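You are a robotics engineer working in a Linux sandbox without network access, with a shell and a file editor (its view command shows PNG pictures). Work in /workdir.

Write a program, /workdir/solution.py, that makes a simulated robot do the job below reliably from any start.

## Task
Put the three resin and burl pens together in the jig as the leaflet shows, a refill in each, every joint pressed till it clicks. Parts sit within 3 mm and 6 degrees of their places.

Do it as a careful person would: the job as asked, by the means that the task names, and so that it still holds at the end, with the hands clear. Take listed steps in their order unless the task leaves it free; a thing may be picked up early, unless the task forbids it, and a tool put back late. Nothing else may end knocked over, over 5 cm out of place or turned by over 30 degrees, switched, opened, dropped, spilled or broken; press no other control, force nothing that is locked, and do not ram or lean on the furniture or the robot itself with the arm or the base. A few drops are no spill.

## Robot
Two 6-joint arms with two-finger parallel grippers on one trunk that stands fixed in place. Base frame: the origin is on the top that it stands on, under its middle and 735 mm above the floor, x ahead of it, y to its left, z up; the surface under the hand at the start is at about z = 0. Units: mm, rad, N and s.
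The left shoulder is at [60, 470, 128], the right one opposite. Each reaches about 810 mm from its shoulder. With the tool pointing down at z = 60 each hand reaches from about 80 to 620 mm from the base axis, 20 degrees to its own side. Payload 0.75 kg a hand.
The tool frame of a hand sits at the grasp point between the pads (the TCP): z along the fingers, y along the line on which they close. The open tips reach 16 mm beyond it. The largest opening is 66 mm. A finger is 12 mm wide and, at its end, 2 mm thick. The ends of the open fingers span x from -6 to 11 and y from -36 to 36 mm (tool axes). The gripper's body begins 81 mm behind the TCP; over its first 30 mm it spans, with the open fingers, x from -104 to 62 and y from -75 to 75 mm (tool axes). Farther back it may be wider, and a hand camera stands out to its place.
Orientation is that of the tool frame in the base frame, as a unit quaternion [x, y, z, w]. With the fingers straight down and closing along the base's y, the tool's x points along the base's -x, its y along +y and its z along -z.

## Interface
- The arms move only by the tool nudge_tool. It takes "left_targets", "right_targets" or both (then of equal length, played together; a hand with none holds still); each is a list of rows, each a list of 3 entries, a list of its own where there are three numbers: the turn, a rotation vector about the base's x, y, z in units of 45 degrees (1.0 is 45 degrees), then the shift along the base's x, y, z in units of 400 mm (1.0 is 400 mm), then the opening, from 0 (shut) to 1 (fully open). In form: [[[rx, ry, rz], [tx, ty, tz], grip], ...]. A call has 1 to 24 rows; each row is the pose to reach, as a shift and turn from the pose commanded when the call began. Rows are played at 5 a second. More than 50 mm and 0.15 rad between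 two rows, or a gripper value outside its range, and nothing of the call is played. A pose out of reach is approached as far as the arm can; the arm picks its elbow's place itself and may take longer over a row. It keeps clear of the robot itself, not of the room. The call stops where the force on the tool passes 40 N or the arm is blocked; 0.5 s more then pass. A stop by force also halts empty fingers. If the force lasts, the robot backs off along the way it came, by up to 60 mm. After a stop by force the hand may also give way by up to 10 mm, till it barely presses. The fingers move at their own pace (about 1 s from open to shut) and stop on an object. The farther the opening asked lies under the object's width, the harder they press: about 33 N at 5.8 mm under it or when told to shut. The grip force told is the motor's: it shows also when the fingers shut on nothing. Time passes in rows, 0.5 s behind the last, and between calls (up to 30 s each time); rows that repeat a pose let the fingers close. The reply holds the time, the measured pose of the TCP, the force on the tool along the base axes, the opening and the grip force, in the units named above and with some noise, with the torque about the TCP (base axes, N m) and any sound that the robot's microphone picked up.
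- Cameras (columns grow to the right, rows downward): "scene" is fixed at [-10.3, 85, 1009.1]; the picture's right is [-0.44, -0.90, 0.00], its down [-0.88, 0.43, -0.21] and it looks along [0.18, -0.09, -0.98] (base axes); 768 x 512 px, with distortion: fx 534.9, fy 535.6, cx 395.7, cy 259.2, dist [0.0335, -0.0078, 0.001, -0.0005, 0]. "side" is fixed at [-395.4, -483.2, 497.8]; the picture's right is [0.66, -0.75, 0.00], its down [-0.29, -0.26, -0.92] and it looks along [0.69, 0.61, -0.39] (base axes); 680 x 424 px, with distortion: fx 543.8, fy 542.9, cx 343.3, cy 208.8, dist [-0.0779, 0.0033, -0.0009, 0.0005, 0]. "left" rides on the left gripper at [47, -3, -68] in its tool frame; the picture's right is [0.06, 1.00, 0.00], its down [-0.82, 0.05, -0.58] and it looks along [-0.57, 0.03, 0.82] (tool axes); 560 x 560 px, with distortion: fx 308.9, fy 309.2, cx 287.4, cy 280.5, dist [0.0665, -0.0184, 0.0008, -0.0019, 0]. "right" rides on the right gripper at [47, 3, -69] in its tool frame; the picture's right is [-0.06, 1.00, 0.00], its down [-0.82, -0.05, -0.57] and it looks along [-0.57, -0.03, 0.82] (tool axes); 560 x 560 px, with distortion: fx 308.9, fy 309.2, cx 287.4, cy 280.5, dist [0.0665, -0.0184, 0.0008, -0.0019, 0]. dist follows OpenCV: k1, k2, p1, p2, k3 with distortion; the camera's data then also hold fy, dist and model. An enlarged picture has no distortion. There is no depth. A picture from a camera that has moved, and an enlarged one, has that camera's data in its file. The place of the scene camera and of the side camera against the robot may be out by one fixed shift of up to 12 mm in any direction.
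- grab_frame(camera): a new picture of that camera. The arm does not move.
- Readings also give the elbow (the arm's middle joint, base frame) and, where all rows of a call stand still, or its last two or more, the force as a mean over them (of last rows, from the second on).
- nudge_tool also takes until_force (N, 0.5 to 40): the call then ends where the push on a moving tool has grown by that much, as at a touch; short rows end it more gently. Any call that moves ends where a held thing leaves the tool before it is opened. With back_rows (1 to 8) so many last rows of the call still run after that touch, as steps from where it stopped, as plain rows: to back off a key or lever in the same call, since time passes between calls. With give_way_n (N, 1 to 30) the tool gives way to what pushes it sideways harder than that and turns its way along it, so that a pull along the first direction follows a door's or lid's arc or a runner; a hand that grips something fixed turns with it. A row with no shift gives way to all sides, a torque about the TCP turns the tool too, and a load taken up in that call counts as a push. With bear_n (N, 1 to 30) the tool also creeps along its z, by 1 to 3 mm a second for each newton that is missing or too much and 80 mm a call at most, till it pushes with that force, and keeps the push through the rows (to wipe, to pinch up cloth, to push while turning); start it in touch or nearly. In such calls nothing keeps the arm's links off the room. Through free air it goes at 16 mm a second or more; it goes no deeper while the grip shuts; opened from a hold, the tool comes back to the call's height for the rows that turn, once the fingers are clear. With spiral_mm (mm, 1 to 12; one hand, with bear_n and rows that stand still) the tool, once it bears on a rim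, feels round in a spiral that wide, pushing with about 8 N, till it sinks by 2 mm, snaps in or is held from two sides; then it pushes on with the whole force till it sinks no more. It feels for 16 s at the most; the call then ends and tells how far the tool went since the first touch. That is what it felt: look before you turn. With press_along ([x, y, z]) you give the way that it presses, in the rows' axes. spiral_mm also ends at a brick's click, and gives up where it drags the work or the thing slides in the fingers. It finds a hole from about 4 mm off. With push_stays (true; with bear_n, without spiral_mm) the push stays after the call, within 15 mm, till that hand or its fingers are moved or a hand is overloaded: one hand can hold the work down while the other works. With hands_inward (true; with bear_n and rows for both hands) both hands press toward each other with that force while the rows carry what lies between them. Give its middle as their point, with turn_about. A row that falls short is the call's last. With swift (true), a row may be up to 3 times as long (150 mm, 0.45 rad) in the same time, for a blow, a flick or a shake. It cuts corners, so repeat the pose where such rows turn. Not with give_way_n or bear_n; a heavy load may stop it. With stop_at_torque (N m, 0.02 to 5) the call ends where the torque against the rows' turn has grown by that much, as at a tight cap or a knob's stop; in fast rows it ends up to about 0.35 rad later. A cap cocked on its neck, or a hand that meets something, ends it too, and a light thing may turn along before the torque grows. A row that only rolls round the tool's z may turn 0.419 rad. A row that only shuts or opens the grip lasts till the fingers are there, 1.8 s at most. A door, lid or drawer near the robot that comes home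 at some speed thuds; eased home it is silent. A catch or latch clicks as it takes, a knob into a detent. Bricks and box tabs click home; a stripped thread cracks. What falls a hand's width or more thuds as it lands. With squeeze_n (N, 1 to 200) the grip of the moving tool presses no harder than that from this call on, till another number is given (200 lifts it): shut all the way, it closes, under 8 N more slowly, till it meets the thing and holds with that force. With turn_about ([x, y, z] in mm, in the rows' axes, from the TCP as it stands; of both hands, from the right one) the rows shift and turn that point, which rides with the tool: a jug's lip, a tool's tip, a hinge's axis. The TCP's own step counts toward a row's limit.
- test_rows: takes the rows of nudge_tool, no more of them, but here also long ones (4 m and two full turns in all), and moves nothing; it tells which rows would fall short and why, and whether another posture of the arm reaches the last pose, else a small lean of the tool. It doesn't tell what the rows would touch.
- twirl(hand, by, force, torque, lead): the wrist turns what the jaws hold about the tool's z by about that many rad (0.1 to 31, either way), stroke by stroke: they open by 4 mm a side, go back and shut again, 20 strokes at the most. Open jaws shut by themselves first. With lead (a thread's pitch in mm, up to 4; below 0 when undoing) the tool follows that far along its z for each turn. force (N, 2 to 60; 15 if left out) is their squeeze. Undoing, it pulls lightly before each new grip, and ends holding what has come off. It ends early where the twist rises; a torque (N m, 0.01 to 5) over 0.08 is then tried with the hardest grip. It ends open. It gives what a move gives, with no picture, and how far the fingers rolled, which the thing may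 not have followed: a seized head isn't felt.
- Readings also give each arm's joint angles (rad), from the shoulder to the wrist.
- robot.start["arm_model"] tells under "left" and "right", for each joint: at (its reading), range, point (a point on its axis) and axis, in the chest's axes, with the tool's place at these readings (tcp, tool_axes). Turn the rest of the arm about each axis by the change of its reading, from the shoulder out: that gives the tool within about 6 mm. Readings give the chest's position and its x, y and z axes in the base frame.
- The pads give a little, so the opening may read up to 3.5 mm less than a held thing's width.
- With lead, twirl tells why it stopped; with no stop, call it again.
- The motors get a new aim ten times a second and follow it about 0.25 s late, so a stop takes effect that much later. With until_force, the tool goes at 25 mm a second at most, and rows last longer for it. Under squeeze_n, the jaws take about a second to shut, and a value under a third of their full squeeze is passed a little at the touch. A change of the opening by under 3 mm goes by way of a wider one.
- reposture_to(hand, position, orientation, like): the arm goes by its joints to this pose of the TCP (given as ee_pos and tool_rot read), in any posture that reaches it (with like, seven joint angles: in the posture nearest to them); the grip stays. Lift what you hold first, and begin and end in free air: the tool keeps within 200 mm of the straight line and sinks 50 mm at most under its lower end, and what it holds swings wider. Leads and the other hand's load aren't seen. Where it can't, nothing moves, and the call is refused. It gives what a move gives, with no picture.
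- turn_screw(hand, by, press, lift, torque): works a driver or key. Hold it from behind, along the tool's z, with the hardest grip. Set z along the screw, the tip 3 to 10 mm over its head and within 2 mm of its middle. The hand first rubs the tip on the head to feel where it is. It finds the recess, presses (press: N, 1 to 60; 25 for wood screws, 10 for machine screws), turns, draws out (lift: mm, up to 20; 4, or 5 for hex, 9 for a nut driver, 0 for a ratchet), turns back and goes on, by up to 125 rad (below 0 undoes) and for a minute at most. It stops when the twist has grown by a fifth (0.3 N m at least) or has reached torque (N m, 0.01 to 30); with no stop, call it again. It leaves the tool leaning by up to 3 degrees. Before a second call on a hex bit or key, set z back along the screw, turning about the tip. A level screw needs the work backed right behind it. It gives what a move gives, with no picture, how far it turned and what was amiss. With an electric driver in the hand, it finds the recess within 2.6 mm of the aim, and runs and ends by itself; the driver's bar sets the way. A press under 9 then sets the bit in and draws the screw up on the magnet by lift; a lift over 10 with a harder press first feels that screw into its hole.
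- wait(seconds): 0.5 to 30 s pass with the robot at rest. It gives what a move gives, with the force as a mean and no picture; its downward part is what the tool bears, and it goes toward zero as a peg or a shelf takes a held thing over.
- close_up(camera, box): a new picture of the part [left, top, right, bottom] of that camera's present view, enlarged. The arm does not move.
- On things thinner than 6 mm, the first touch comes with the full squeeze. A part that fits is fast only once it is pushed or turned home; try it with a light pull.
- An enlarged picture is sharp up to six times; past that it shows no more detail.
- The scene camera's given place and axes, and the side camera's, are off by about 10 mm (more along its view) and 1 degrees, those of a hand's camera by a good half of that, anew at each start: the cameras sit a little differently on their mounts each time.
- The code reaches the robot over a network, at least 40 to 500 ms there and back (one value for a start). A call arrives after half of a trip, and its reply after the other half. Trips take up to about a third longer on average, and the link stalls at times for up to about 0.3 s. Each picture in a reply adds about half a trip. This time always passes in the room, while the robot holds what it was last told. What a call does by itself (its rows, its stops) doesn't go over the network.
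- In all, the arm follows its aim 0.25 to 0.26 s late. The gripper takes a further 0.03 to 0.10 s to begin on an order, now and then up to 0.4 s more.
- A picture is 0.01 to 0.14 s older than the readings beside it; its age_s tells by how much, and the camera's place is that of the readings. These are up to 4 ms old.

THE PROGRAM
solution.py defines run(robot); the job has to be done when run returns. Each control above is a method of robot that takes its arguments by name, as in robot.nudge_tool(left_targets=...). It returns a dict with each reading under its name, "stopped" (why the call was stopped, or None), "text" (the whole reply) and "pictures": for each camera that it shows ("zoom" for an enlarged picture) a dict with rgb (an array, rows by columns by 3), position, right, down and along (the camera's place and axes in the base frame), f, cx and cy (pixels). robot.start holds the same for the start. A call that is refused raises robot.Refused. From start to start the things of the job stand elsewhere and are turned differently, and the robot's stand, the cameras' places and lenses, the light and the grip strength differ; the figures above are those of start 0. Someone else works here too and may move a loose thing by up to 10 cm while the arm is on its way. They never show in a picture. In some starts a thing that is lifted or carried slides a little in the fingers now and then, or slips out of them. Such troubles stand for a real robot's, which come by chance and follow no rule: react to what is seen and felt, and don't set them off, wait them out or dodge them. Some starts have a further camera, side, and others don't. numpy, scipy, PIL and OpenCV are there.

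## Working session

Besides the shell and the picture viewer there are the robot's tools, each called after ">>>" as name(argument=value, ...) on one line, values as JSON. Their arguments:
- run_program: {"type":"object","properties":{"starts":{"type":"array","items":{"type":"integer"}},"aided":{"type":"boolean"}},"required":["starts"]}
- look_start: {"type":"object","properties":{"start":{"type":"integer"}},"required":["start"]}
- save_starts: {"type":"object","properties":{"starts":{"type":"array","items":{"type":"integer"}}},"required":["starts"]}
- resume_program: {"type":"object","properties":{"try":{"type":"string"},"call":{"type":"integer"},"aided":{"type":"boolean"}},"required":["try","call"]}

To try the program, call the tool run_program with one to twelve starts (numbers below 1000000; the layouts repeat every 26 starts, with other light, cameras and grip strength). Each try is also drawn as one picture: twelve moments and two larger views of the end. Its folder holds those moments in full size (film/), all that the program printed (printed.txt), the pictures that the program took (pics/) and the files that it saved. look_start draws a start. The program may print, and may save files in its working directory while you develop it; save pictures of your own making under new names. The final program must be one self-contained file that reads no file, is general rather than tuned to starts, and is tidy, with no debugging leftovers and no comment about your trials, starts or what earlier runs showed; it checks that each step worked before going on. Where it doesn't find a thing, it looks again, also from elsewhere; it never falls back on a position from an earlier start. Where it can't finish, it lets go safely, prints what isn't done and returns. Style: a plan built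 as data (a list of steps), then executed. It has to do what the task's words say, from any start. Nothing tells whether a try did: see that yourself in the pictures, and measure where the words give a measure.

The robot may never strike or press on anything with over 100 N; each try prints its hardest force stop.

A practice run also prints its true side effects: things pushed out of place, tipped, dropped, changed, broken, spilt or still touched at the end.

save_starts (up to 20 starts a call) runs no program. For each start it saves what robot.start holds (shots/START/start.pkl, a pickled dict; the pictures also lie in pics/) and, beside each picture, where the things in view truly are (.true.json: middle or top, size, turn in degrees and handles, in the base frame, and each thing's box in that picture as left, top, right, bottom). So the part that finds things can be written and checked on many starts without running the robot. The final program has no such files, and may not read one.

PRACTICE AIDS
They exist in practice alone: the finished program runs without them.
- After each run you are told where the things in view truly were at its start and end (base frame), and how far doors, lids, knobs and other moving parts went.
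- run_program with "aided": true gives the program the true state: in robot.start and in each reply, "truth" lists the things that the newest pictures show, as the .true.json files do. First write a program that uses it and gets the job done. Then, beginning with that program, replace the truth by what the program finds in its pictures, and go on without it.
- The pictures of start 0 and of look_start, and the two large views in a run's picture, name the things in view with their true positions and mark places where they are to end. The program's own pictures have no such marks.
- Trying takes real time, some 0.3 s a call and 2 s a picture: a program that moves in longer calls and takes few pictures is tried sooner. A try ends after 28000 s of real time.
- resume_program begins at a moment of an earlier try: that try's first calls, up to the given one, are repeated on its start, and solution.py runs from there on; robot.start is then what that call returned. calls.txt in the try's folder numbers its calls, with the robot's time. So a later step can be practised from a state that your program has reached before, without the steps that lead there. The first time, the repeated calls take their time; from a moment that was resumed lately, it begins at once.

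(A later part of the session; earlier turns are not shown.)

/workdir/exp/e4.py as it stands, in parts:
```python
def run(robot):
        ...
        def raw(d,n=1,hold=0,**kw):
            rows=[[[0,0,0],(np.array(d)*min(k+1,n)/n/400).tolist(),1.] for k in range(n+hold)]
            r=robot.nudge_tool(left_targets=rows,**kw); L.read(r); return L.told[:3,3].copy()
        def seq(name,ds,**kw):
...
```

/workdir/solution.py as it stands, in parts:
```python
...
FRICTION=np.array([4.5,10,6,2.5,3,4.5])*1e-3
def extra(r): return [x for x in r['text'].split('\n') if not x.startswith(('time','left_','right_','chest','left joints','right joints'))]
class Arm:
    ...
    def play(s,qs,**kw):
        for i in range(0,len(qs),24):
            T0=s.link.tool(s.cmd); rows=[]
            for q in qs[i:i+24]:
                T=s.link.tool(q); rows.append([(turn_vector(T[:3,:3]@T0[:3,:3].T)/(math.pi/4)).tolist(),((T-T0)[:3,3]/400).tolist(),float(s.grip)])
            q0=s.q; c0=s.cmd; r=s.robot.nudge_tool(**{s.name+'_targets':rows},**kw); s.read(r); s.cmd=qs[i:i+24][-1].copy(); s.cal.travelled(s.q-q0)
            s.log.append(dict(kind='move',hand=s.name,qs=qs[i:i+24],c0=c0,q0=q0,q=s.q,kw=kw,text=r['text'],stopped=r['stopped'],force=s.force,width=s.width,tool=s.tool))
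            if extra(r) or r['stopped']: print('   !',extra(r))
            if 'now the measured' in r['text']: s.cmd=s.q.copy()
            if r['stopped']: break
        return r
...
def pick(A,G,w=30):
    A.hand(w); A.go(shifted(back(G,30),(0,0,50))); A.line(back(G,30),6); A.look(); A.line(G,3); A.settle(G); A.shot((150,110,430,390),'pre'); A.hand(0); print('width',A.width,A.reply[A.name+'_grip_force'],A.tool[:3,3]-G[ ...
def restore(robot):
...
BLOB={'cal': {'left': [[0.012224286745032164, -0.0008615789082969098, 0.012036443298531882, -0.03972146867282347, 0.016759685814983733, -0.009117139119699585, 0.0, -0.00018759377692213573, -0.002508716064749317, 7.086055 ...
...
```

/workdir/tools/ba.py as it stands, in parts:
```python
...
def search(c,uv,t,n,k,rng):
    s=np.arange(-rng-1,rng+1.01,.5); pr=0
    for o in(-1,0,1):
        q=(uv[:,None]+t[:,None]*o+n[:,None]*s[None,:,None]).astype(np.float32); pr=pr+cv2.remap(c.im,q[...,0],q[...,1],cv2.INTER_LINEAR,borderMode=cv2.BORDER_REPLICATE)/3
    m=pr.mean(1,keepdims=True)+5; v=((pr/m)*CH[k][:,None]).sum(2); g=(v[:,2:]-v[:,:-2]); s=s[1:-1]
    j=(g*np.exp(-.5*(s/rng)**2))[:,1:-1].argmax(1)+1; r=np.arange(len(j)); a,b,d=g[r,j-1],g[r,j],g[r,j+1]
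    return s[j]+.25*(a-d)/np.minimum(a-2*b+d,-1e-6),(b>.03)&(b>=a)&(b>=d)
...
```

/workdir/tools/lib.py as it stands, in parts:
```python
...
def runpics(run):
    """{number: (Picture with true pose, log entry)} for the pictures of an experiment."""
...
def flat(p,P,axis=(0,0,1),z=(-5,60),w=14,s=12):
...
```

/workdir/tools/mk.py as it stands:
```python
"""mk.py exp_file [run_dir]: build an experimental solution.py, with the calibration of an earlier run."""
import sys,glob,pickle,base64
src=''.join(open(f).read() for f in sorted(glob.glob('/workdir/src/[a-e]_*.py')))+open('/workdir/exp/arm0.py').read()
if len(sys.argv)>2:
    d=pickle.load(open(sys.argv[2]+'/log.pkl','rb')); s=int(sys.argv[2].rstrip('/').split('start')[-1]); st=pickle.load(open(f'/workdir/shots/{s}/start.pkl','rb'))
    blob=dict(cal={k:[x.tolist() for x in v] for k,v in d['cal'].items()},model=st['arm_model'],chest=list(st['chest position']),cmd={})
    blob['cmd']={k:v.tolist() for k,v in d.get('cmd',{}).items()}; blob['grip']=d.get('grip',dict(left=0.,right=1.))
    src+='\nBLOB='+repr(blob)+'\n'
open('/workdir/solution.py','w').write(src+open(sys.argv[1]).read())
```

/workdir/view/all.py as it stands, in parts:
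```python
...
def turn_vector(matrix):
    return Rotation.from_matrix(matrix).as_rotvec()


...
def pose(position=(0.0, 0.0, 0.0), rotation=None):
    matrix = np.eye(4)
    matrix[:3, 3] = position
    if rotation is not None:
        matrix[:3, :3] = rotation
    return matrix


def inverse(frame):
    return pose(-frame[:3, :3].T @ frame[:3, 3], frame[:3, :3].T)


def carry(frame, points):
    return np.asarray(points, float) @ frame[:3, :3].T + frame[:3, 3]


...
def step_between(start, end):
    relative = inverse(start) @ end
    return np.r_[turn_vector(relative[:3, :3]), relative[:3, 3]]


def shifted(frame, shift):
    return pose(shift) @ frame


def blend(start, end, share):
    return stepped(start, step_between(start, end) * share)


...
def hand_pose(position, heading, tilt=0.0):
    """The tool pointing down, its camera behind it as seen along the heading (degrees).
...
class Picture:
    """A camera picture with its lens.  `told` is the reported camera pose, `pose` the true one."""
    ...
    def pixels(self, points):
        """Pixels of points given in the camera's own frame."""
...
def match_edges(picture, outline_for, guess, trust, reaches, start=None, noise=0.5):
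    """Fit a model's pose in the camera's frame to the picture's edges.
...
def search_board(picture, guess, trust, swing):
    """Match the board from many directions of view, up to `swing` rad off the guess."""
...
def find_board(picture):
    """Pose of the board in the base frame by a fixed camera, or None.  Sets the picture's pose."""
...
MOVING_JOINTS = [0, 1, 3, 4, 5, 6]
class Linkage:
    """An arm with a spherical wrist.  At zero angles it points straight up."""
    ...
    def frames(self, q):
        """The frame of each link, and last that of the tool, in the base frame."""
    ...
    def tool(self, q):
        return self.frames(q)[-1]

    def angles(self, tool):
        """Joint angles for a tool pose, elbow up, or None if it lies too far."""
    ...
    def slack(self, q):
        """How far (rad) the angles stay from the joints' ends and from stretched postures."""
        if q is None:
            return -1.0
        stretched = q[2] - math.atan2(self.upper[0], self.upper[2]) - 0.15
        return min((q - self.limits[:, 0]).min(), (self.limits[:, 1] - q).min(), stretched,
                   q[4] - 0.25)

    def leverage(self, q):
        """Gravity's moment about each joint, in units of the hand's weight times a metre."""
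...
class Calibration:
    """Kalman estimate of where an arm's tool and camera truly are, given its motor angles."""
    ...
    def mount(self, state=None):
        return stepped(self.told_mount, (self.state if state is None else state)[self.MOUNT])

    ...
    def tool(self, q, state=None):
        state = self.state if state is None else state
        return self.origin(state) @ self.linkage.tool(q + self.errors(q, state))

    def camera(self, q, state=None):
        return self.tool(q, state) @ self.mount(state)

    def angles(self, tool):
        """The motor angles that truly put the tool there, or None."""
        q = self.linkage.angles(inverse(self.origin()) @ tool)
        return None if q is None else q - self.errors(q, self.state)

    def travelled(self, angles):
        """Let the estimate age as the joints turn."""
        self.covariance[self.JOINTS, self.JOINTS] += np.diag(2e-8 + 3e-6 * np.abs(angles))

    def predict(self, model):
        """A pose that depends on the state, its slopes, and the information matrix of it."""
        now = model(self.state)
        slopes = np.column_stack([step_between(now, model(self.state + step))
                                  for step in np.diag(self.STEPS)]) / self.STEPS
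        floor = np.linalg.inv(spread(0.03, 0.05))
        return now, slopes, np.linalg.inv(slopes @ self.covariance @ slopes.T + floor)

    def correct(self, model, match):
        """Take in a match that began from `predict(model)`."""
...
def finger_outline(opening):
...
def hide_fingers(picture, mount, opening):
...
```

View /workdir/view/m.png

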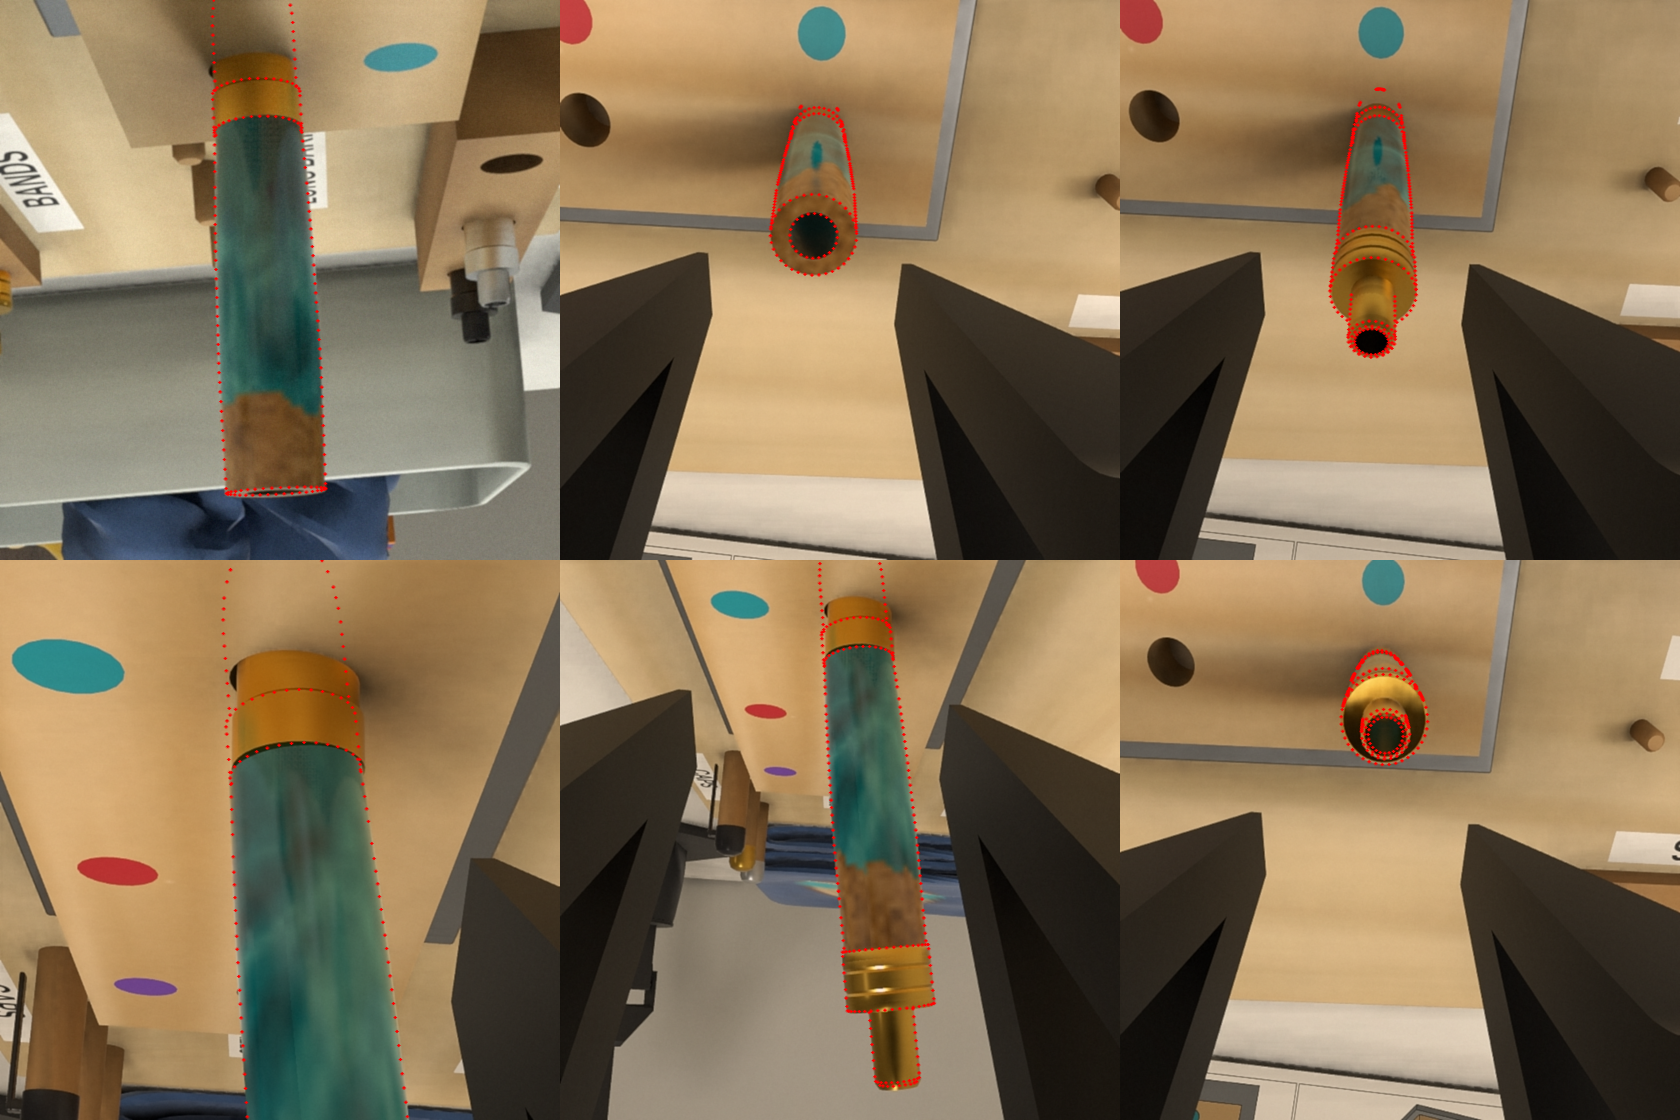

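```bash
cd /workdir/tools && python3 - <<'EOF'
from lib import *
import re
np.set_printoptions(precision=1,suppress=True,linewidth=220,formatter=dict(float=lambda x:f'{x:6.1f}'))
def vec(t,k): return np.array(eval(re.search(k+r': (\[.*?\])',t).group(1)))
for run in('008_start0','011_start0','012_start0'):
    d=pickle.load(open(f'/workdir/runs/{run}/log.pkl','rb')); print(run)
    for i,e in enumerate(d['log']):
        if e['kind']=='move' and np.abs(e['q']-e['q0']).max()>.25:
            h=e['hand']; L=LINK[h]; c=e['qs'][-1]; Tc,T=L.tool(c),L.tool(e['q']); qj=vec(e['text'],h+'_joint angles')[MOVING_JOINTS]*L.signs
            print(i,h[0],'q',np.degrees(e['q']),'q-c',(e['q']-c)*1e3,'dp',(T-Tc)[:3,3],'dr',turn_vector(T[:3,:3]@Tc[:3,:3].T)*1e3,'lev',L.leverage(e['q'])[1:5]*100,'F',vec(e['text'],h+'_ft_force'))
EOF
```

```text
008_start0
0 r q [  40.4  -13.3  103.2    0.2   89.6   40.3] q-c [   4.2    2.7  -11.1    1.0    8.7    1.0] dp [  -0.3    1.6    2.5] dr [   0.6    0.9    3.2] lev [  39.5   42.1   -0.0    0.1] F [   3.4    6.3    3.3]
3 l q [ -53.6   -8.2  108.3   -9.5   61.7   31.0] q-c [   8.9   13.5  -17.6  -23.9   28.5   16.0] dp [  -0.9   -0.8    0.1] dr [   6.5   28.3   -6.2] lev [  48.3   44.5    1.4    3.1] F [   4.5   -6.6    2.2]
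5 l q [ -59.4  -13.2  110.6    2.1   80.5  -58.2] q-c [   3.8   -1.7   -5.8   -1.6    2.7    6.9] dp [   1.1   -0.2    2.2] dr [  -4.6   -1.2   -2.7] lev [  39.6   42.0   -0.4    0.4] F [   3.5   -3.7    0.5]
6 r q [  58.8   13.9   75.5    0.4   91.1   38.8] q-c [  -5.7  -12.9   13.7    8.7   -1.2    0.5] dp [  -1.2   -3.3    1.5] dr [   4.8    7.2   -6.2] lev [  72.3   41.9   -0.1   -0.1] F [  -4.9   -7.8   -3.4]
8 r q [  51.3    4.9  118.0   68.3   32.3  -91.0] q-c [  -8.2   14.1  -14.7  -26.0   43.9   26.1] dp [  -2.7    0.2   -2.9] dr [ -11.4   30.3   24.1] lev [  61.2   41.3   -4.2   -0.3] F [   4.3    5.9   -1.5]
22 l q [ -62.2   18.2   86.9    2.1   73.6  -61.3] q-c [  -3.6  -15.4   25.6    5.4  -14.0   -1.4] dp [  -2.4    3.3   -0.6] dr [  -1.1   -6.3   -4.0] lev [  75.9   40.8   -0.3    0.2] F [  -3.4    7.3   -1.7]
62 l q [ -80.5   -6.5  116.0    2.4   68.1  -79.5] q-c [  -0.3   -4.5   -3.3   13.9    6.8   -6.4] dp [   2.4    0.8    2.4] dr [   1.0  -12.9    1.7] lev [  45.9   40.0   -0.4    0.4] F [   0.8   -6.3    0.5]
71 l q [ -80.0   -7.6  112.8    1.8   73.3  -79.0] q-c [  -6.1   -3.2   10.0   15.5    4.1  -13.2] dp [   0.4    3.7   -1.9] dr [  12.9  -12.5    3.1] lev [  45.3   40.8   -0.3    0.3] F [  -0.5   -0.4   -4.2]
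72 l q [ -61.5   17.1   82.6    1.5   79.2  -60.3] q-c [   0.4  -13.7   14.9    5.1   -2.9   -6.9] dp [  -0.6    3.6    1.7] dr [   0.7   -5.2    6.4] lev [  75.5   41.6   -0.2    0.2] F [  -3.9    7.7   -2.7]
011_start0
9 l q [ -31.9    1.4  107.1    1.3   70.0  -30.4] q-c [   2.3   -4.0   -0.2  -12.9    5.5   10.1] dp [  -1.8   -0.7    1.4] dr [  -9.2    7.6   -3.5] lev [  55.7   40.1   -0.2    0.3] F [  -0.7    1.1   -1.5]
18 l q [ -31.8   -0.2  101.2    0.4   78.1  -29.9] q-c [   1.6    4.6   -9.4  -14.8   11.2    8.5] dp [  -0.9   -2.1    1.1] dr [  -8.7   13.1   -3.8] lev [  55.1   41.4   -0.1    0.2] F [  -0.6    0.0   -0.9]
19 l q [ -62.4   16.4   80.1    1.9   82.1  -61.0] q-c [  -3.4    5.8   -0.2   -4.0   -2.4    1.9] dp [  -1.7   -1.8   -2.5] dr [   1.0    5.0   -5.0] lev [  75.2   42.0   -0.3    0.2] F [  -1.4    1.6   -1.1]
37 l q [ -44.5  -14.1  103.7    1.7   88.2  -43.5] q-c [   2.1    1.4  -15.4   -7.6    4.7    4.2] dp [   1.0   -2.3    4.2] dr [ -11.8   -1.3   -1.9] lev [  38.8   42.4   -0.3    0.4] F [  -0.8    0.3   -0.2]
38 l q [ -27.6  -20.4  128.5  -46.3   58.4   85.0] q-c [   9.5   14.3  -25.1   -1.8   42.8   -6.1] dp [  -0.1   -0.8    3.9] dr [  -1.4   26.3  -14.8] lev [  31.7   43.1    5.8    0.8] F [  -0.6   -0.4   -0.2]
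40 r q [  60.7   -0.8  101.1    5.2   50.3  -11.0] q-c [   0.9   14.9   10.1   -4.6    2.7    3.9] dp [  -0.5   -1.5  -11.1] dr [ -25.6   11.5   -1.5] lev [  59.2   46.2   -0.7    4.9] F [  -0.2   -0.2   -0.9]
41 r q [  48.3  -12.8  113.3   13.0   51.7  -26.6] q-c [  -0.0    9.6    6.1    1.1    5.2   -0.4] dp [  -1.2   -0.9   -6.5] dr [ -14.7   14.5    1.3] lev [  44.0   46.0   -1.7    4.5] F [   0.1    2.0    2.0]
54 r q [  42.4    0.0   91.7   13.4   63.6  -29.7] q-c [   0.5   11.2   12.9  -12.1    5.1    5.0] dp [  -0.2   -2.6  -10.9] dr [ -27.6   15.5   -2.5] lev [  60.1   46.2   -2.1    4.1] F [  -2.3   -2.6   -3.0]
55 r q [  70.1   30.6   47.3   -0.7   72.5    0.4] q-c [   4.2   13.1    9.7   -3.3    5.3   -3.5] dp [  -1.9    0.4  -12.2] dr [ -28.2    4.9    6.4] lev [  93.7   46.0    0.1    5.0] F [   0.6    3.5    1.9]
012_start0
0 r q [  63.6    4.0   82.8    3.1   61.9   -6.6] q-c [   2.3   17.1    8.2   -3.8    2.7    0.1] dp [  -0.0    0.9  -11.9] dr [ -26.8    9.1    2.1] lev [  65.9   47.1   -0.5    5.2] F [   1.5    3.9    1.1]
1 l q [ -41.0   -4.8  131.2  -59.4   38.7   95.4] q-c [  12.0    6.0  -16.2   17.8   48.3  -19.8] dp [  -2.1    0.3    2.1] dr [   1.3   31.4  -17.9] lev [  46.2   38.2    4.3   -0.5] F [  -1.7    0.0   -1.2]
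5 l q [ -28.0  -20.2  128.7  -46.4   58.6   85.1] q-c [   9.2   16.6  -23.4   -2.7   48.3   -4.4] dp [  -1.5   -0.7    2.7] dr [   0.5   33.0  -19.9] lev [  31.7   42.9    5.8    0.7] F [  -3.0   -0.1   -1.0]
6 l q [ -51.2   -6.9   97.0    1.9   88.3  -50.1] q-c [   1.9    4.6  -10.2   -2.4    4.2    1.4] dp [   1.2   -1.2    1.6] dr [  -2.5    1.0    0.6] lev [  47.7   42.3   -0.3    0.3] F [   1.7   -2.4    1.2]
9 l q [ -61.8   16.9   74.3    2.2   87.3  -60.3] q-c [  -6.4    4.2   -0.5    1.9   -2.7    0.4] dp [  -1.7   -2.0   -1.7] dr [   1.8   -1.2   -6.9] lev [  76.0   42.2   -0.4    0.3] F [  -2.1    3.5   -3.0]
```

```bash
cd /workdir/tools && python3 - <<'EOF'
from lib import *
import re
np.set_printoptions(precision=1,suppress=True,linewidth=220,formatter=dict(float=lambda x:f'{x:6.1f}'))
def vec(t,k): return np.array(eval(re.search(k+r': (\[.*?\])',t).group(1)))
d=pickle.load(open(f'/workdir/runs/008_start0/log.pkl','rb')); prev=None; D=[]
for i,e in enumerate(d['log']):
    if e['kind']=='move':
        h=e['hand']; L=LINK[h]; qj=vec(e['text'],h+'_joint angles')[MOVING_JOINTS]*L.signs
        T=L.tool(qj); D.append(np.r_[(qj-e['q'])*1e3,T[:3,3]-vec(e['text'],h+'_ee_pos')])
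        if 31<=i<48: print(i,'c-qj',(e['qs'][-1]-qj)*1e3,'dqj',(qj-prev)*1e3,'qj-q',(qj-e['q'])*1e3)
        prev=qj
D=np.array(D); print(D.mean(0)*10,D.std(0)*10)
st=pickle.load(open('/workdir/shots/0/start.pkl','rb')); print(st['left_ee_pos'],st['left_tool_rot'],st['left_joint angles'],st['left_elbow'],st['pictures']['left']['position'],st['pictures']['left']['along'])
EOF
```

```text
31 c-qj [   7.2   -3.2  -22.5   -8.2    8.6    9.7] dqj [   0.0    0.0   -5.0    0.0    2.0    5.0] qj-q [  -0.4    0.8    0.1    0.1   -0.5   -0.4]
32 c-qj [   5.2   18.4  -11.7   -5.0   10.4   -1.2] dqj [   3.0    0.0    3.0   -4.0  -14.0    2.0] qj-q [   0.8    0.3   -0.6   -0.8   -0.6    1.2]
33 c-qj [   5.2   19.6  -10.0   -5.0    5.6   -1.2] dqj [   0.0    1.0    2.0    0.0   -1.0    0.0] qj-q [   0.8   -1.3    0.5   -1.9    0.1    1.5]
34 c-qj [   5.2   17.9  -10.4   -5.0    5.7   -1.2] dqj [   0.0    4.0    4.0    0.0   -6.0    0.0] qj-q [   0.4    1.4   -0.5   -1.0    2.2    1.1]
35 c-qj [   5.2   18.2   -9.9   -5.0    4.9   -1.2] dqj [   0.0    2.0    3.0    0.0   -5.0    0.0] qj-q [   0.7    0.2    1.1   -2.0    0.0    1.8]
36 c-qj [   5.2   19.5  -11.4   -5.0    6.1   -1.2] dqj [   0.0    1.0    5.0    0.0   -7.0    0.0] qj-q [  -0.4   -0.8    0.7   -2.1    0.4    1.1]
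37 c-qj [   5.2   19.8   -9.9   -5.0    5.2   -1.2] dqj [   0.0    2.0    2.0    0.0   -5.0    0.0] qj-q [  -0.0   -0.6    0.2   -2.2   -0.3    1.5]
38 c-qj [   5.2   18.2   -8.5   -5.0    3.4   -1.2] dqj [   0.0    4.0    2.0    0.0   -4.0    0.0] qj-q [  -0.1    0.5   -0.8   -2.2    1.6    1.7]
39 c-qj [   5.2   19.7  -12.1   -5.0    4.6   -1.2] dqj [   0.0    1.0    7.0    0.0   -7.0    0.0] qj-q [   0.1   -0.3    0.9   -1.5   -1.0    1.8]
40 c-qj [   5.2   20.1  -13.8   -5.0    3.9    0.8] dqj [   0.0    2.0    5.0    0.0   -5.0   -2.0] qj-q [  -0.3    0.1    0.3   -1.6    1.2    1.6]
41 c-qj [   5.2   18.6  -10.6   -5.1    1.1    0.8] dqj [   0.0    4.0    0.0    0.0   -3.0    0.0] qj-q [  -0.9   -1.2    0.4   -0.8    0.7    0.9]
42 c-qj [   5.2   20.1  -14.3   -5.1    6.3    0.8] dqj [   0.0    1.0    7.0    0.0  -11.0    0.0] qj-q [   0.1    0.0   -0.6   -1.8    0.1    2.5]
43 c-qj [   5.2   18.7  -13.2   -5.1    3.6    0.8] dqj [   0.0    4.0    2.0    0.0   -3.0    0.0] qj-q [  -0.9    0.2    0.4    0.1    1.1    1.0]
44 c-qj [   5.2   19.3  -10.0   -5.1   -0.1    0.8] dqj [   0.0    2.0    0.0    0.0   -2.0    0.0] qj-q [  -0.9    1.2   -0.9    0.1    1.4    1.0]
45 c-qj [   5.2   20.9  -13.9   -5.1    5.2    1.8] dqj [   0.0    1.0    7.0    0.0  -11.0   -1.0] qj-q [  -0.4    0.6   -0.9   -1.0    1.6    1.3]
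46 c-qj [   5.1   21.6  -10.9   -5.1    0.4    1.8] dqj [   0.0    2.0    0.0    0.0   -1.0    0.0] qj-q [   0.2   -0.9    0.4   -0.1    0.1    1.6]
47 c-qj [   5.1   24.3   -8.9   -3.1   -3.2    1.8] dqj [   0.0    0.0    1.0   -2.0   -2.0    0.0] qj-q [   0.7    0.3   -0.9   -3.1    1.9    2.5]
[  -0.6    0.7   -0.6   -6.9    4.2   12.8   -1.7   -0.4   -0.2] [   6.2    8.2    9.7   10.2    9.9   11.4    2.4    2.2    3.1]
[329.8, 124.5, 236.2] [0.003, 1.0, 0.008, -0.007] [0.908, 0.3, 0.0, 1.141, 0.002, 1.723, 0.901] [148.9, 355.1, 397.1] [ 283.4  120.6  305.5] [   0.6    0.0   -0.8]
```

```bash
cd /workdir && cat > exp/arm0.py <<'EOF'
import pickle
STIFFNESS=np.array([43,265,227,78,45,10.4])
FRICTION=np.array([4.5,10,5.5,2.5,3,4.5])*1e-3
def extra(r): return [x for x in r['text'].split('\n') if not x.startswith(('time','left_','right_','chest','left joints','right joints'))]
def jacobian(link,q,point):
    J=np.zeros((3,6))
    for i,f in enumerate(link.frames(q)): J[:,i]=np.cross(f[:3,2 if i in(0,3,5) else 1],point-f[:3,3])/1000
    return J
class Servo:
    def __init__(s):
        s.gains=np.column_stack([-5/STIFFNESS,np.zeros(6),FRICTION]); s.cov=np.array([np.diag([(2/k)**2,.002**2,(.3*f)**2]) for k,f in zip(STIFFNESS,FRICTION)])
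    def lead(s,lev,d=np.zeros(6)): return (s.gains*np.column_stack([lev,np.ones(6),d])).sum(1)
    def learn(s,lev,d,seen,moved):
        for j in np.flatnonzero(moved):
            x=np.array([lev[j],1,d[j]]); s.cov[j,1,1]+=.0007**2; k=s.cov[j]@x/(x@s.cov[j]@x+.002**2); s.gains[j]+=k*np.clip(seen[j]-x@s.gains[j],-.012,.012); s.cov[j]-=np.outer(k,x@s.cov[j])
class Arm:
    verbose=True
    def __init__(s,robot,name,base,log,model=None,chest=None,reply=None):
        s.robot,s.name,s.log=robot,name,log; st=robot.start
        s.link=Linkage(model or st['arm_model'][name],chest or st['chest position']); s.grip=1.; s.servo=Servo(); s.read(reply or st); s.cmd=s.q+s.lead(s.q); s.anchored=False; s.sure=False
        s.ref=Picture(robot.grab_frame(camera=name)['pictures'][name])
        if base is not None: s.cal=Calibration(s.link,base,inverse(s.told)@s.ref.told); s.fingers(s.ref)
    def lead(s,q,d=np.zeros(6)): return s.servo.lead(s.link.leverage(q),d)
    def read(s,r):
        s.reply=r; s.told=pose(r[s.name+'_ee_pos'],s.link.tool(np.array(r[s.name+'_joint angles'])[MOVING_JOINTS]*s.link.signs)[:3,:3]); s.q=s.link.angles(s.told); s.force=np.array(r[s.name+'_ft_force']); s.width=r[s.name+'_width']
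    def anchor(s):
        s.cmd=s.q+s.lead(s.q); T=s.link.tool(s.cmd); q0=s.q
        s.read(s.robot.reposture_to(hand=s.name,position=T[:3,3].tolist(),orientation=Rotation.from_matrix(T[:3,:3]).as_quat().tolist(),like=list(s.reply[s.name+'_joint angles']))); s.anchored=True; print('   anchor',np.round((s.q-q0)*1e3,1),extra(s.reply))
    def play(s,qs,**kw):
        for i in range(0,len(qs),24):
            T0=s.link.tool(s.cmd); rows=[]
            for q in qs[i:i+24]:
                T=s.link.tool(q); rows.append([(turn_vector(T[:3,:3]@T0[:3,:3].T)/(math.pi/4)).tolist(),((T-T0)[:3,3]/400).tolist(),float(s.grip)])
            q0=s.q; c0=s.cmd; r=s.robot.nudge_tool(**{s.name+'_targets':rows},**kw); s.read(r); s.cmd=qs[i:i+24][-1].copy(); s.cal.travelled(s.q-q0)
            s.log.append(dict(kind='move',hand=s.name,qs=qs[i:i+24],c0=c0,q0=q0,q=s.q,kw=kw,text=r['text'],stopped=r['stopped'],force=s.force,width=s.width,tool=s.tool))
            if extra(r) or r['stopped']: print('   !',extra(r))
            if 'now the measured' in r['text']: s.cmd=s.q+s.lead(s.q); s.anchored=False
            if r['stopped']: break
        return r
    @property
    def tool(s): return s.cal.tool(s.q)
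    def path(s,q0,q1):
        n=1
        while True:
            qs=[q0+(q1-q0)*k/n for k in range(n+1)]; T=[s.link.tool(q) for q in qs]; d=np.array([step_between(a,b) for a,b in zip(T,T[1:])])
            if np.linalg.norm(d[:,3:],axis=1).max()<35 and np.linalg.norm(d[:,:3],axis=1).max()<.11: return qs[1:]
            n+=1
    def follow(s,qs,hold=2,relax=True,learn=True,pt=(3.3,0,12)):
        cs=[]; q0=s.q; P=[q0]+list(qs)
        for k,q in enumerate(qs):
            d=P[min(k+4,len(qs))]-P[max(0,min(k,len(qs)-8))]; d=np.clip(d/.002,-1,1); cs.append(q+s.lead(q,d))
        cs+=[cs[-1]]*hold; c=cs[-1]
        if relax: cs.append(qs[-1]+s.lead(qs[-1]))
        r=s.play(cs)
        if learn and s.anchored: s.servo.learn(s.link.leverage(s.q),d,c-s.q,(np.abs(d)==1)&((s.q-q0)*d>.004))
        if s.verbose: print('   mv',len(qs),'d',np.round((qs[-1]-q0)*1e3),'err',np.round((s.q-qs[-1])*1e3,1),np.round(carry(s.tool,pt)-carry(s.cal.tool(qs[-1]),pt),1))
        return r
    def go(s,T):
        if not s.anchored: s.anchor()
        q=s.cal.angles(T); assert s.link.slack(q)>0,(q,T); return s.follow(s.path(s.q,q))
    def line(s,T,step=2.,**kw):
        T0=s.tool; e=step_between(T0,T); n=max(3,int(math.ceil(max(np.linalg.norm(e[3:])/step,np.linalg.norm(e[:3])*200/step))))
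        return s.follow([s.cal.angles(blend(T0,T,k/n)) for k in range(1,n+1)],**kw)
    def settle(s,T,tol=1.,n=3,pt=(3.3,0,12)):
        for i in range(n):
            e=carry(s.tool,pt)-carry(T,pt)
            if np.linalg.norm(e[:2])<tol and abs(e[2])<1.5: break
            s.line(T,.7 if np.linalg.norm(e)<3 else 2,pt=pt)
    def load(s,T,pt,force,extra_lead=0):
        """Push down with the force, tool's level kept, sideways place that of T."""
        T=shifted(T,(0,0,carry(s.tool,pt)[2]-carry(T,pt)[2])); q=s.cal.angles(T); J=jacobian(s.link,q,carry(s.link.tool(q),pt)); push=-J[2]*force/STIFFNESS
        c=q+s.lead(q,np.clip(push/.004,-1,1))+push+extra_lead; c0=s.cmd; r=s.play([c0+(c-c0)*u for u in(.5,1)]); return q-s.q
    def fingers(s,p):
        o=finger_outline(s.width); model=lambda x:inverse(s.cal.mount(x)); g,_,tr=s.cal.predict(model)
        ms=[match_edges(p,lambda e:o,g,tr,(20,12,6,3,2),pose((x,y,z))@g) for x in(-4,4) for y in(-4,4) for z in(-10,0,10)]; m=max(ms,key=lambda m:m.found); s.cal.correct(model,m); print('   fingers',m.found,m.expected,s.cal.state[12:18])
    def watch(s,P,size,tag=None):
        p=s.ref; P=np.array(P,float); c=p.pixels(carry(inverse(s.cal.camera(s.q)),P)); dist=np.linalg.norm(s.cal.camera(s.q)[:3,3]-P); h=max(46,size/2/dist*309); c=np.clip(c,h,559-h)
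        return s.shot((c[0]-h,c[1]-h,c[0]+h,c[1]+h),tag)
    def shot(s,box=None,tag=None):
        r=s.robot.grab_frame(camera=s.name) if box is None else s.robot.close_up(camera=s.name,box=[float(b) for b in box])
        p=Picture(list(r['pictures'].values())[0]); s.q=s.link.angles(p.told@inverse(s.cal.told_mount)); p.pose=s.cal.camera(s.q)
        s.log.append(dict(kind='pic',hand=s.name,tag=tag,q=s.q,pose=p.pose,told=p.told,tool=s.tool,width=s.width,box=box)); return p
    def look(s,tag=None):
        p=s.shot(tag=tag); hide_fingers(p,s.cal.mount(),s.width)
        model=lambda x:inverse(s.cal.camera(s.q,x)); g,_,trust=s.cal.predict(model)
        m=match_edges(p,board_outline,g,trust,(8,5,3,2,2)) if s.sure else search_board(p,g,trust,.16)
        t0=s.tool; s.cal.correct(model,m); s.sure=True; p.pose=s.cal.camera(s.q); e=step_between(t0,s.tool); s.log[-1].update(pose=p.pose,tool=s.tool,state=s.cal.state.copy())
        print('   look',s.name,m.found,m.expected,np.round(np.degrees(e[:3]),2),np.round(e[3:],2)); return p
    def hand(s,w,**kw):
        s.grip=w/66; return s.play([s.cmd]*2,**kw)
def setup(robot):
    log=[]; b=find_board(Picture(robot.start['pictures']['scene'])); A={h:Arm(robot,h,inverse(b),log) for h in('left','right')}; return log,A['left'],A['right']
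def done(log,*A): pickle.dump(dict(log=log,cal={a.name:(a.cal.state,a.cal.told_mount,a.cal.base) for a in A},cmd={a.name:a.cmd for a in A if a.anchored},grip={a.name:a.grip for a in A},servo={a.name:a.servo.gains for a in A}),open('log.pkl','wb')); print([np.round(a.servo.gains.T*1e3,1) for a in A])
def grasp(P,h,t=0,z=12.):
    T=hand_pose((0,0,0),h,t); return shifted(T,np.array(P)-carry(T,(3.3,0,z)))
def back(G,d): return G@pose((0,0,-d))
def pick(A,G,w=30):
    A.hand(w); A.go(shifted(back(G,30),(0,0,50))); A.line(back(G,30),6); A.look(); A.line(G,3); A.settle(G); A.shot((150,110,430,390),'pre'); A.hand(0); print('width',A.width,A.reply[A.name+'_grip_force'],A.tool[:3,3]-G[:3,3]); return A.tool
def restore(robot):
    log=[]; A={}; r=robot.wait(seconds=.5)
    for h in('left','right'):
        s=Arm(robot,h,None,log,BLOB['model'][h],BLOB['chest'],r); s.grip=BLOB['grip'][h]
        st,m,b=map(np.array,BLOB['cal'][h]); s.cal=Calibration(s.link,b,m); s.cal.state=st; s.cal.covariance*=.01; s.sure=True; A[h]=s
        if h in BLOB['servo']: s.servo.gains=np.array(BLOB['servo'][h])
        if h in BLOB['cmd'] and BLOB['servo']: s.cmd=np.array(BLOB['cmd'][h]); s.anchored=True
    return log,A['left'],A['right']
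EOF
sed -i "s/\[a-e\]_/[a-f]_/; s/blob\['grip'\]=/blob['servo']={k:v.tolist() for k,v in d.get('servo',{}).items()}; blob['grip']=/" tools/mk.py
cat > exp/e10.py <<'EOF'
def run(robot):
    np.set_printoptions(suppress=True,linewidth=250,precision=1)
    log,L,R=restore(robot); pt=(3.3,0,54)
    try:
        L.go(grasp((-10,80,170),0)); L.go(grasp((-25,50,140),0)); L.line(grasp((-19,62,122),0))
        for off in((3,0),(2,0),(0,1.8),(-1.4,0),(0,-1.2),(.9,0)):
            T=grasp((-19+off[0],62+off[1],115),0); L.line(T,1.5,pt=pt); L.settle(T,.4,4,pt); print('OFF',off,carry(L.tool,pt)); R.watch((-19,62,70),30,'hover')
            L.line(shifted(T,(0,0,-7)),.8,learn=False,relax=False,pt=pt); print('DOWN',carry(L.tool,pt),L.force); R.watch((-19,62,70),30,'down')
            if carry(L.tool,pt)[2]<67.5 and off[0]==.9: break
            L.line(shifted(T,(0,0,5)),2,pt=pt)
        T=grasp((-19,62,104),0); L.line(T,1,learn=False,relax=False,pt=pt); I=np.zeros(6)
        for f in range(0,30,2):
            e=L.load(T,pt,f,I); I+=.3*e; print('LOAD',f,carry(L.tool,pt),L.force,e*1e3,L.width)
            if 'snap' in L.reply['text']: break
        R.watch((-19,62,70),30,'snapped'); L.load(T,pt,0); print(carry(L.tool,pt),L.force)
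    finally: done(log,L,R)
EOF
python3 tools/mk.py exp/e10.py runs/008_start0
```

```text
(no output)
```

>>> resume_program(try="008_start0", call=80)

```text
start 0: the program ran to its end; ended at 205 s after 62 calls; force stops 0; side effects: pn long teal is still touched; picture: runs/013_start0/film.png
truly, at the start (base frame, mm): gold nib middle [217.0, 185.0, 41.0], turned -90.0 degrees; ink refill middle [363.0, -136.0, 71.0], turned -90.0 degrees; silver nib middle [217.0, 237.0, 41.0], turned -90.0 degrees; ink refill middle [364.0, -188.0, 71.0], turned -90.0 degrees; black nib middle [217.0, 289.0, 41.0], turned -90.0 degrees; ink refill middle [364.0, -239.0, 71.0], turned -90.0 degrees; long teal barrel middle [118.0, 171.0, 29.0], turned -33.0 degrees; gold band middle [363.0, 289.0, 38.0], turned -90.0 degrees; short teal barrel middle [410.0, -177.0, 39.0], turned 100.0 degrees; gold clip cap middle [215.0, -187.0, 46.0], turned -90.0 degrees; long red barrel middle [422.0, 290.0, 47.0], turned 25.0 degrees; silver band middle [363.0, 185.0, 38.0], turned -90.0 degrees; short red barrel middle [279.0, -313.0, 21.0], turned 137.0 degrees; silver clip cap middle [215.0, -239.0, 46.0], turned -90.0 degrees; long purple barrel middle [167.0, 58.0, 29.0], turned -35.0 degrees; black band middle [363.0, 237.0, 38.0], turned -90.0 degrees
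truly, at the end (base frame, mm): gold nib middle [271.0, 87.0, 49.0], turned -90.0 degrees; ink refill middle [363.0, -136.0, 71.0], turned -90.0 degrees; silver nib middle [217.0, 237.0, 41.0], turned -90.0 degrees; ink refill middle [364.0, -188.0, 71.0], turned -90.0 degrees; black nib middle [217.0, 289.0, 41.0], turned -90.0 degrees; ink refill middle [364.0, -239.0, 71.0], turned -90.0 degrees; long teal barrel middle [271.0, 87.0, 91.0], turned -27.0 degrees; gold band middle [363.0, 289.0, 38.0], turned -90.0 degrees; short teal barrel middle [410.0, -177.0, 39.0], turned 100.0 degrees; gold clip cap middle [215.0, -187.0, 46.0], turned -90.0 degrees; long red barrel middle [422.0, 290.0, 47.0], turned 25.0 degrees; silver band middle [363.0, 185.0, 38.0], turned -90.0 degrees; short red barrel middle [279.0, -313.0, 21.0], turned 137.0 degrees; silver clip cap middle [215.0, -239.0, 46.0], turned -90.0 degrees; long purple barrel middle [167.0, 58.0, 29.0], turned -35.0 degrees; black band middle [363.0, 237.0, 38.0], turned -90.0 degrees
-7.9  0.2  3.8  1.5] [ 1.4 -1.2  2.5]
DOWN [-19.   60.8  68.5] [ 0.1 -0.9  5.9]
   mv 5 d [ -1.  -9. -19.  -0.  33.  -2.] err [ 0.9 -1.   0.5  0.2 -0.1 -0.9] [0.3 0.3 0.3]
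   mv 4 d [  1.  11.   2.  -0. -12.   2.] err [ 0.2  0.1 -0.7  0.1  4.9 -1.6] [-0.4  1.   0.2]
   mv 3 d [-0. -0.  1. -0. -5.  2.] err [-0.2 -0.  -0.3  0.2 -0.3 -2. ] [ 0.1 -0.2  0.1]
OFF (0, -1.2) [-18.9  60.6  73.1]
   mv 9 d [  0.   6.  16.  -0. -21.   2.] err [ -0.    0.5 -10.4   0.1   5.3   0.2] [ 1.  -1.8  2.8]
DOWN [-18.   59.   68.8] [ 1.7 -2.4  9.8]
   mv 5 d [  0. -10. -16.  -0.  31.  -0.] err [ 0.5  0.  -0.2 -3.9  1.5 -1.2] [-0.8 -0.1  0.1]
   mv 4 d [  3.   2.  15.   4. -18.   4.] err [ 0.3 -2.2  3.6  0.1 -0.  -2.5] [-0.3  1.  -0.1]
   mv 3 d [-0.  2. -4. -0.  0.  2.] err [ 0.9  2.6 -2.6 -1.9 -2.7  3.1] [ 0.6 -1.2 -0.4]
   mv 3 d [-1. -3.  3.  2.  3. -3.] err [ 0.6 -1.4  3.1 -1.9 -5.3 -0.2] [ 0.  -0.5 -0.3]
   mv 3 d [-1.  1. -3.  2.  5.  0.] err [ 0.2 -1.6 -4.1  0.1  2.1 -0.7] [ 0.5 -0.8  1.9]
   mv 3 d [-0.  2.  4. -0. -2.  1.] err [ 0.5 -0.1 -3.9 -1.9 -1.6 -0.3] [ 0.6 -1.6  1.2]
OFF (0.9, 0) [-17.5  60.4  74.2]
   mv 11 d [ -1.   6.  19.   2. -19.   0.] err [ 1.1 -2.9 -3.9  0.1 -0.9  0.3] [ 1.2 -1.3  2.4]
DOWN [-16.9  60.7  68.4] [ 0.  -0.1  3.9]
   mv 5 d [ -1.  -7. -23.  -0.  37.  -0.] err [ 1.2 -0.1  2.4 -3.9  0.   0.5] [-0.7  0.5 -0.6]
   mv 16 d [ -3.  12.  35.   4. -49.  -2.] err [  2.   -1.5 -13.   -1.9   7.8   1.2] [ 1.5 -1.9  4.4]
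LOAD 0 [-18.   61.5  66.5] [-0.2  1.8 -0.9] [-1.4 -1.3  2.4 -0.2  0.6 -0.6] 14.0
LOAD 2 [-18.1  61.5  66.4] [ 2.1 -3.7  5.7] [-1.1 -1.7  2.2 -0.2  1.1 -0.2] 14.0
LOAD 4 [-18.4  61.6  66.2] [ 1.7 -2.8  7. ] [-1.9 -2.7  3.1  1.9 -0.8 -1.1] 14.0
LOAD 6 [-18.7  61.8  65.6] [0.3 0.6 6.6] [-1.3 -1.1 -0.4  1.8  2.2 -0.4] 14.0
LOAD 8 [-19.1  62.2  65. ] [ 1.3 -2.3 10.4] [-1.  -1.1 -0.5  1.8  0.1 -0.2] 14.0
LOAD 10 [-19.2  62.3  64.6] [-0.1  1.6  9.2] [-1.   0.5 -2.2  1.8  1.3 -0.1] 14.0
LOAD 12 [-19.1  62.3  62.5] [ 2.6 -3.2 10.1] [-1.2 -4.4 -0.5  1.8  0.5 -0.4] 14.0
   ! ['heard: snap']
LOAD 14 [-19.2  62.7  60.5] [ 3.1 -4.7 13.6] [-0.2 -4.7  0.1 -0.1 -1.8 -1.4] 14.0
[-19.   62.4  60.7] [-0.6  1.5 -0.1]
[array([[-116.3,  -24. ,  -24.1,  -63.5, -107.9, -480.8],
       [   0.2,    0.1,   -1.9,   -1.1,    0. ,   -4.2],
       [   3.7,   10.6,    5.9,    2.4,    4.1,    4.8]]), array([[-116.3,  -18.9,  -22. ,  -64.1, -111.1, -480.8],
       [   0. ,    0. ,    0. ,    0. ,    0. ,    0. ],
       [   4.5,   10. ,    5.5,    2.5,    3. ,    4.5]])]
```

```bash
cd /workdir && head -48 runs/013_start0/printed.txt; cd tools; python3 - <<'EOF'
from lib import *
A=runpics('013_start0'); ims=[flat(p,(-19,62,62),z=(-6,20),w=11,s=10) for n,(p,e) in sorted(A.items())]; print(len(ims))
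ims+= [ims[0]*0]*(14-len(ims))
cv2.imwrite('../view/m.png',np.vstack([np.hstack(ims[0::2]),np.hstack(ims[1::2])]))
EOF
```

```text
   anchor [-0.5  0.4 -0.6 -1.   0.2 -0.5] []
   mv 2 d [ 27. -63. -29.  12.  84.  22.] err [-0.4  7.1  3.6  2.1 -0.4 -1. ] [-0.   0.6 -4.1]
   mv 2 d [-63.  72. -18.  -2. -64. -62.] err [-2.3 -0.  -4.5  0.1  3.9  4.1] [-0.7 -0.7  1.3]
   mv 13 d [ 27. -15.  88.  -0. -73.  20.] err [ 2.7 -0.7 -0.8 -3.8 -1.2  5. ] [ 0.6 -0.2  0.5]
   mv 6 d [  3.  11.  10.   4. -18.   1.] err [ 0.5 -1.6  0.6 -1.9  2.4  0.7] [-0.5  0.5  0.6]
   mv 3 d [-1.  2. -1.  2. -2. -1.] err [ 0.6 -0.7  0.6 -1.9 -0.6  0.9] [-0.2 -0.1  0.1]
OFF (3, 0) [-16.2  61.9  73.1]
   mv 9 d [ -1.   7.  15.   2. -21.  -1.] err [-0.1 -0.8 -8.8 -1.9  4.   0.1] [ 0.5 -2.   2.9]
DOWN [-15.5  60.   68.9] [ 0.8 -0.6  6.2]
   mv 5 d [  0.  -9. -18.   2.  32.  -0.] err [ 0.1 -3.6  4.4 -1.8 -5.4 -0.7] [-0.3 -0.3  0.3]
   mv 4 d [ -2.   6.   9.   2. -11.  -1.] err [ 2.2 -0.8 -1.6  0.1  1.7  2.4] [0.9 0.4 0.8]
   mv 3 d [-2.  1.  2. -0. -2. -2.] err [ 1.5 -0.1 -2.6 -1.9  2.1  1.8] [ 0.3 -0.2  0.8]
OFF (2, 0) [-16.7  61.8  73.8]
   mv 10 d [ -2.   6.  18.   2. -23.  -2.] err [ 2.4 -1.3 -6.4 -3.9  1.   2.6] [ 1.  -1.7  2.4]
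DOWN [-16.   60.3  68.4] [ 2.  -4.3  9.9]
   mv 5 d [ -2.  -8. -20.   4.  35.  -3.] err [ 0.4 -0.9 -1.6 -1.8 -5.1  0.6] [ 0.6 -1.8  0.9]
   mv 5 d [ -2.  -3.  25.   2. -14.  -3.] err [ 0.   3.3  0.1  0.2 -4.   0.2] [ 0.4 -0.7 -1.5]
   mv 3 d [-0. -3. -0. -0.  4. -0.] err [0.6 1.  1.8 0.2 2.6 0.8] [-0.3  1.3 -0.9]
   mv 3 d [-1. -1. -2. -0. -3. -1.] err [ 0.9  2.1 -0.5 -1.9 -4.3  3.1] [ 0.5 -1.  -0.8]
   mv 3 d [-1. -2.  1.  2.  4. -3.] err [ 0.6 -0.8  2.4 -1.9 -3.3  2.7] [-0.1 -0.2 -0.4]
OFF (0, 1.8) [-19.1  63.6  72.6]
   mv 9 d [ -1.   7.  13.   2. -18.  -3.] err [-0.3 -1.5 -6.4  0.1  0.2 -5.1] [ 0.9 -2.   2.5]
DOWN [-18.1  61.8  68.5] [ 1.8 -3.1  8.8]
   mv 5 d [  0.  -8. -20.  -0.  36.   5.] err [-0.2 -0.2  3.6  0.1  1.   1. ] [-0.7  1.2 -1. ]
   mv 4 d [ -5.   7.   3.  -0. -15.  -6.] err [ 2.5  0.8 -0.3 -1.8 -0.1  1.7] [ 0.6  0.2 -0.3]
   mv 3 d [-3. -1.  0.  2.  0. -2.] err [ 2.5  0.7 -0.6 -1.8  0.2  1.7] [ 0.6  0.2 -0.2]
   mv 3 d [-3. -1.  1.  2. -0. -2.] err [ 2.2  0.8 -1.  -1.8  0.6  1.4] [ 0.5  0.1 -0.1]
   mv 3 d [-2. -1.  1.  2. -1. -1.] err [ 1.3  0.3 -0.5  0.2  0.6  1.5] [0.5 0.3 0. ]
   mv 3 d [-1. -0.  0. -0. -1. -1.] err [ 1.1  0.1 -0.2  0.2  0.5  1.3] [0.4 0.3 0. ]
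OFF (-1.4, 0) [-20.   62.3  73. ]
   mv 9 d [ -1.   6.  15.  -0. -22.  -1.] err [ 1.4 -0.5 -7.9  0.2  3.8  1.5] [ 1.4 -1.2  2.5]
DOWN [-19.   60.8  68.5] [ 0.1 -0.9  5.9]
   mv 5 d [ -1.  -9. -19.  -0.  33.  -2.] err [ 0.9 -1.   0.5  0.2 -0.1 -0.9] [0.3 0.3 0.3]
   mv 4 d [  1.  11.   2.  -0. -12.   2.] err [ 0.2  0.1 -0.7  0.1  4.9 -1.6] [-0.4  1.   0.2]
   mv 3 d [-0. -0.  1. -0. -5.  2.] err [-0.2 -0.  -0.3  0.2 -0.3 -2. ] [ 0.1 -0.2  0.1]
OFF (0, -1.2) [-18.9  60.6  73.1]
   mv 9 d [  0.   6.  16.  -0. -21.   2.] err [ -0.    0.5 -10.4   0.1   5.3   0.2] [ 1.  -1.8  2.8]
DOWN [-18.   59.   68.8] [ 1.7 -2.4  9.8]
   mv 5 d [  0. -10. -16.  -0.  31.  -0.] err [ 0.5  0.  -0.2 -3.9  1.5 -1.2] [-0.8 -0.1  0.1]
   mv 4 d [  3.   2.  15.   4. -18.   4.] err [ 0.3 -2.2  3.6  0.1 -0.  -2.5] [-0.3  1.  -0.1]
   mv 3 d [-0.  2. -4. -0.  0.  2.] err [ 0.9  2.6 -2.6 -1.9 -2.7  3.1] [ 0.6 -1.2 -0.4]
   mv 3 d [-1. -3.  3.  2.  3. -3.] err [ 0.6 -1.4  3.1 -1.9 -5.3 -0.2] [ 0.  -0.5 -0.3]
   mv 3 d [-1.  1. -3.  2.  5.  0.] err [ 0.2 -1.6 -4.1  0.1  2.1 -0.7] [ 0.5 -0.8  1.9]
   mv 3 d [-0.  2.  4. -0. -2.  1.] err [ 0.5 -0.1 -3.9 -1.9 -1.6 -0.3] [ 0.6 -1.6  1.2]
OFF (0.9, 0) [-17.5  60.4  74.2]
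   mv 11 d [ -1.   6.  19.   2. -19.   0.] err [ 1.1 -2.9 -3.9  0.1 -0.9  0.3] [ 1.2 -1.3  2.4]
DOWN [-16.9  60.7  68.4] [ 0.  -0.1  3.9]
   mv 5 d [ -1.  -7. -23.  -0.  37.  -0.] err [ 1.2 -0.1  2.4 -3.9  0.   0.5] [-0.7  0.5 -0.6]
13
```

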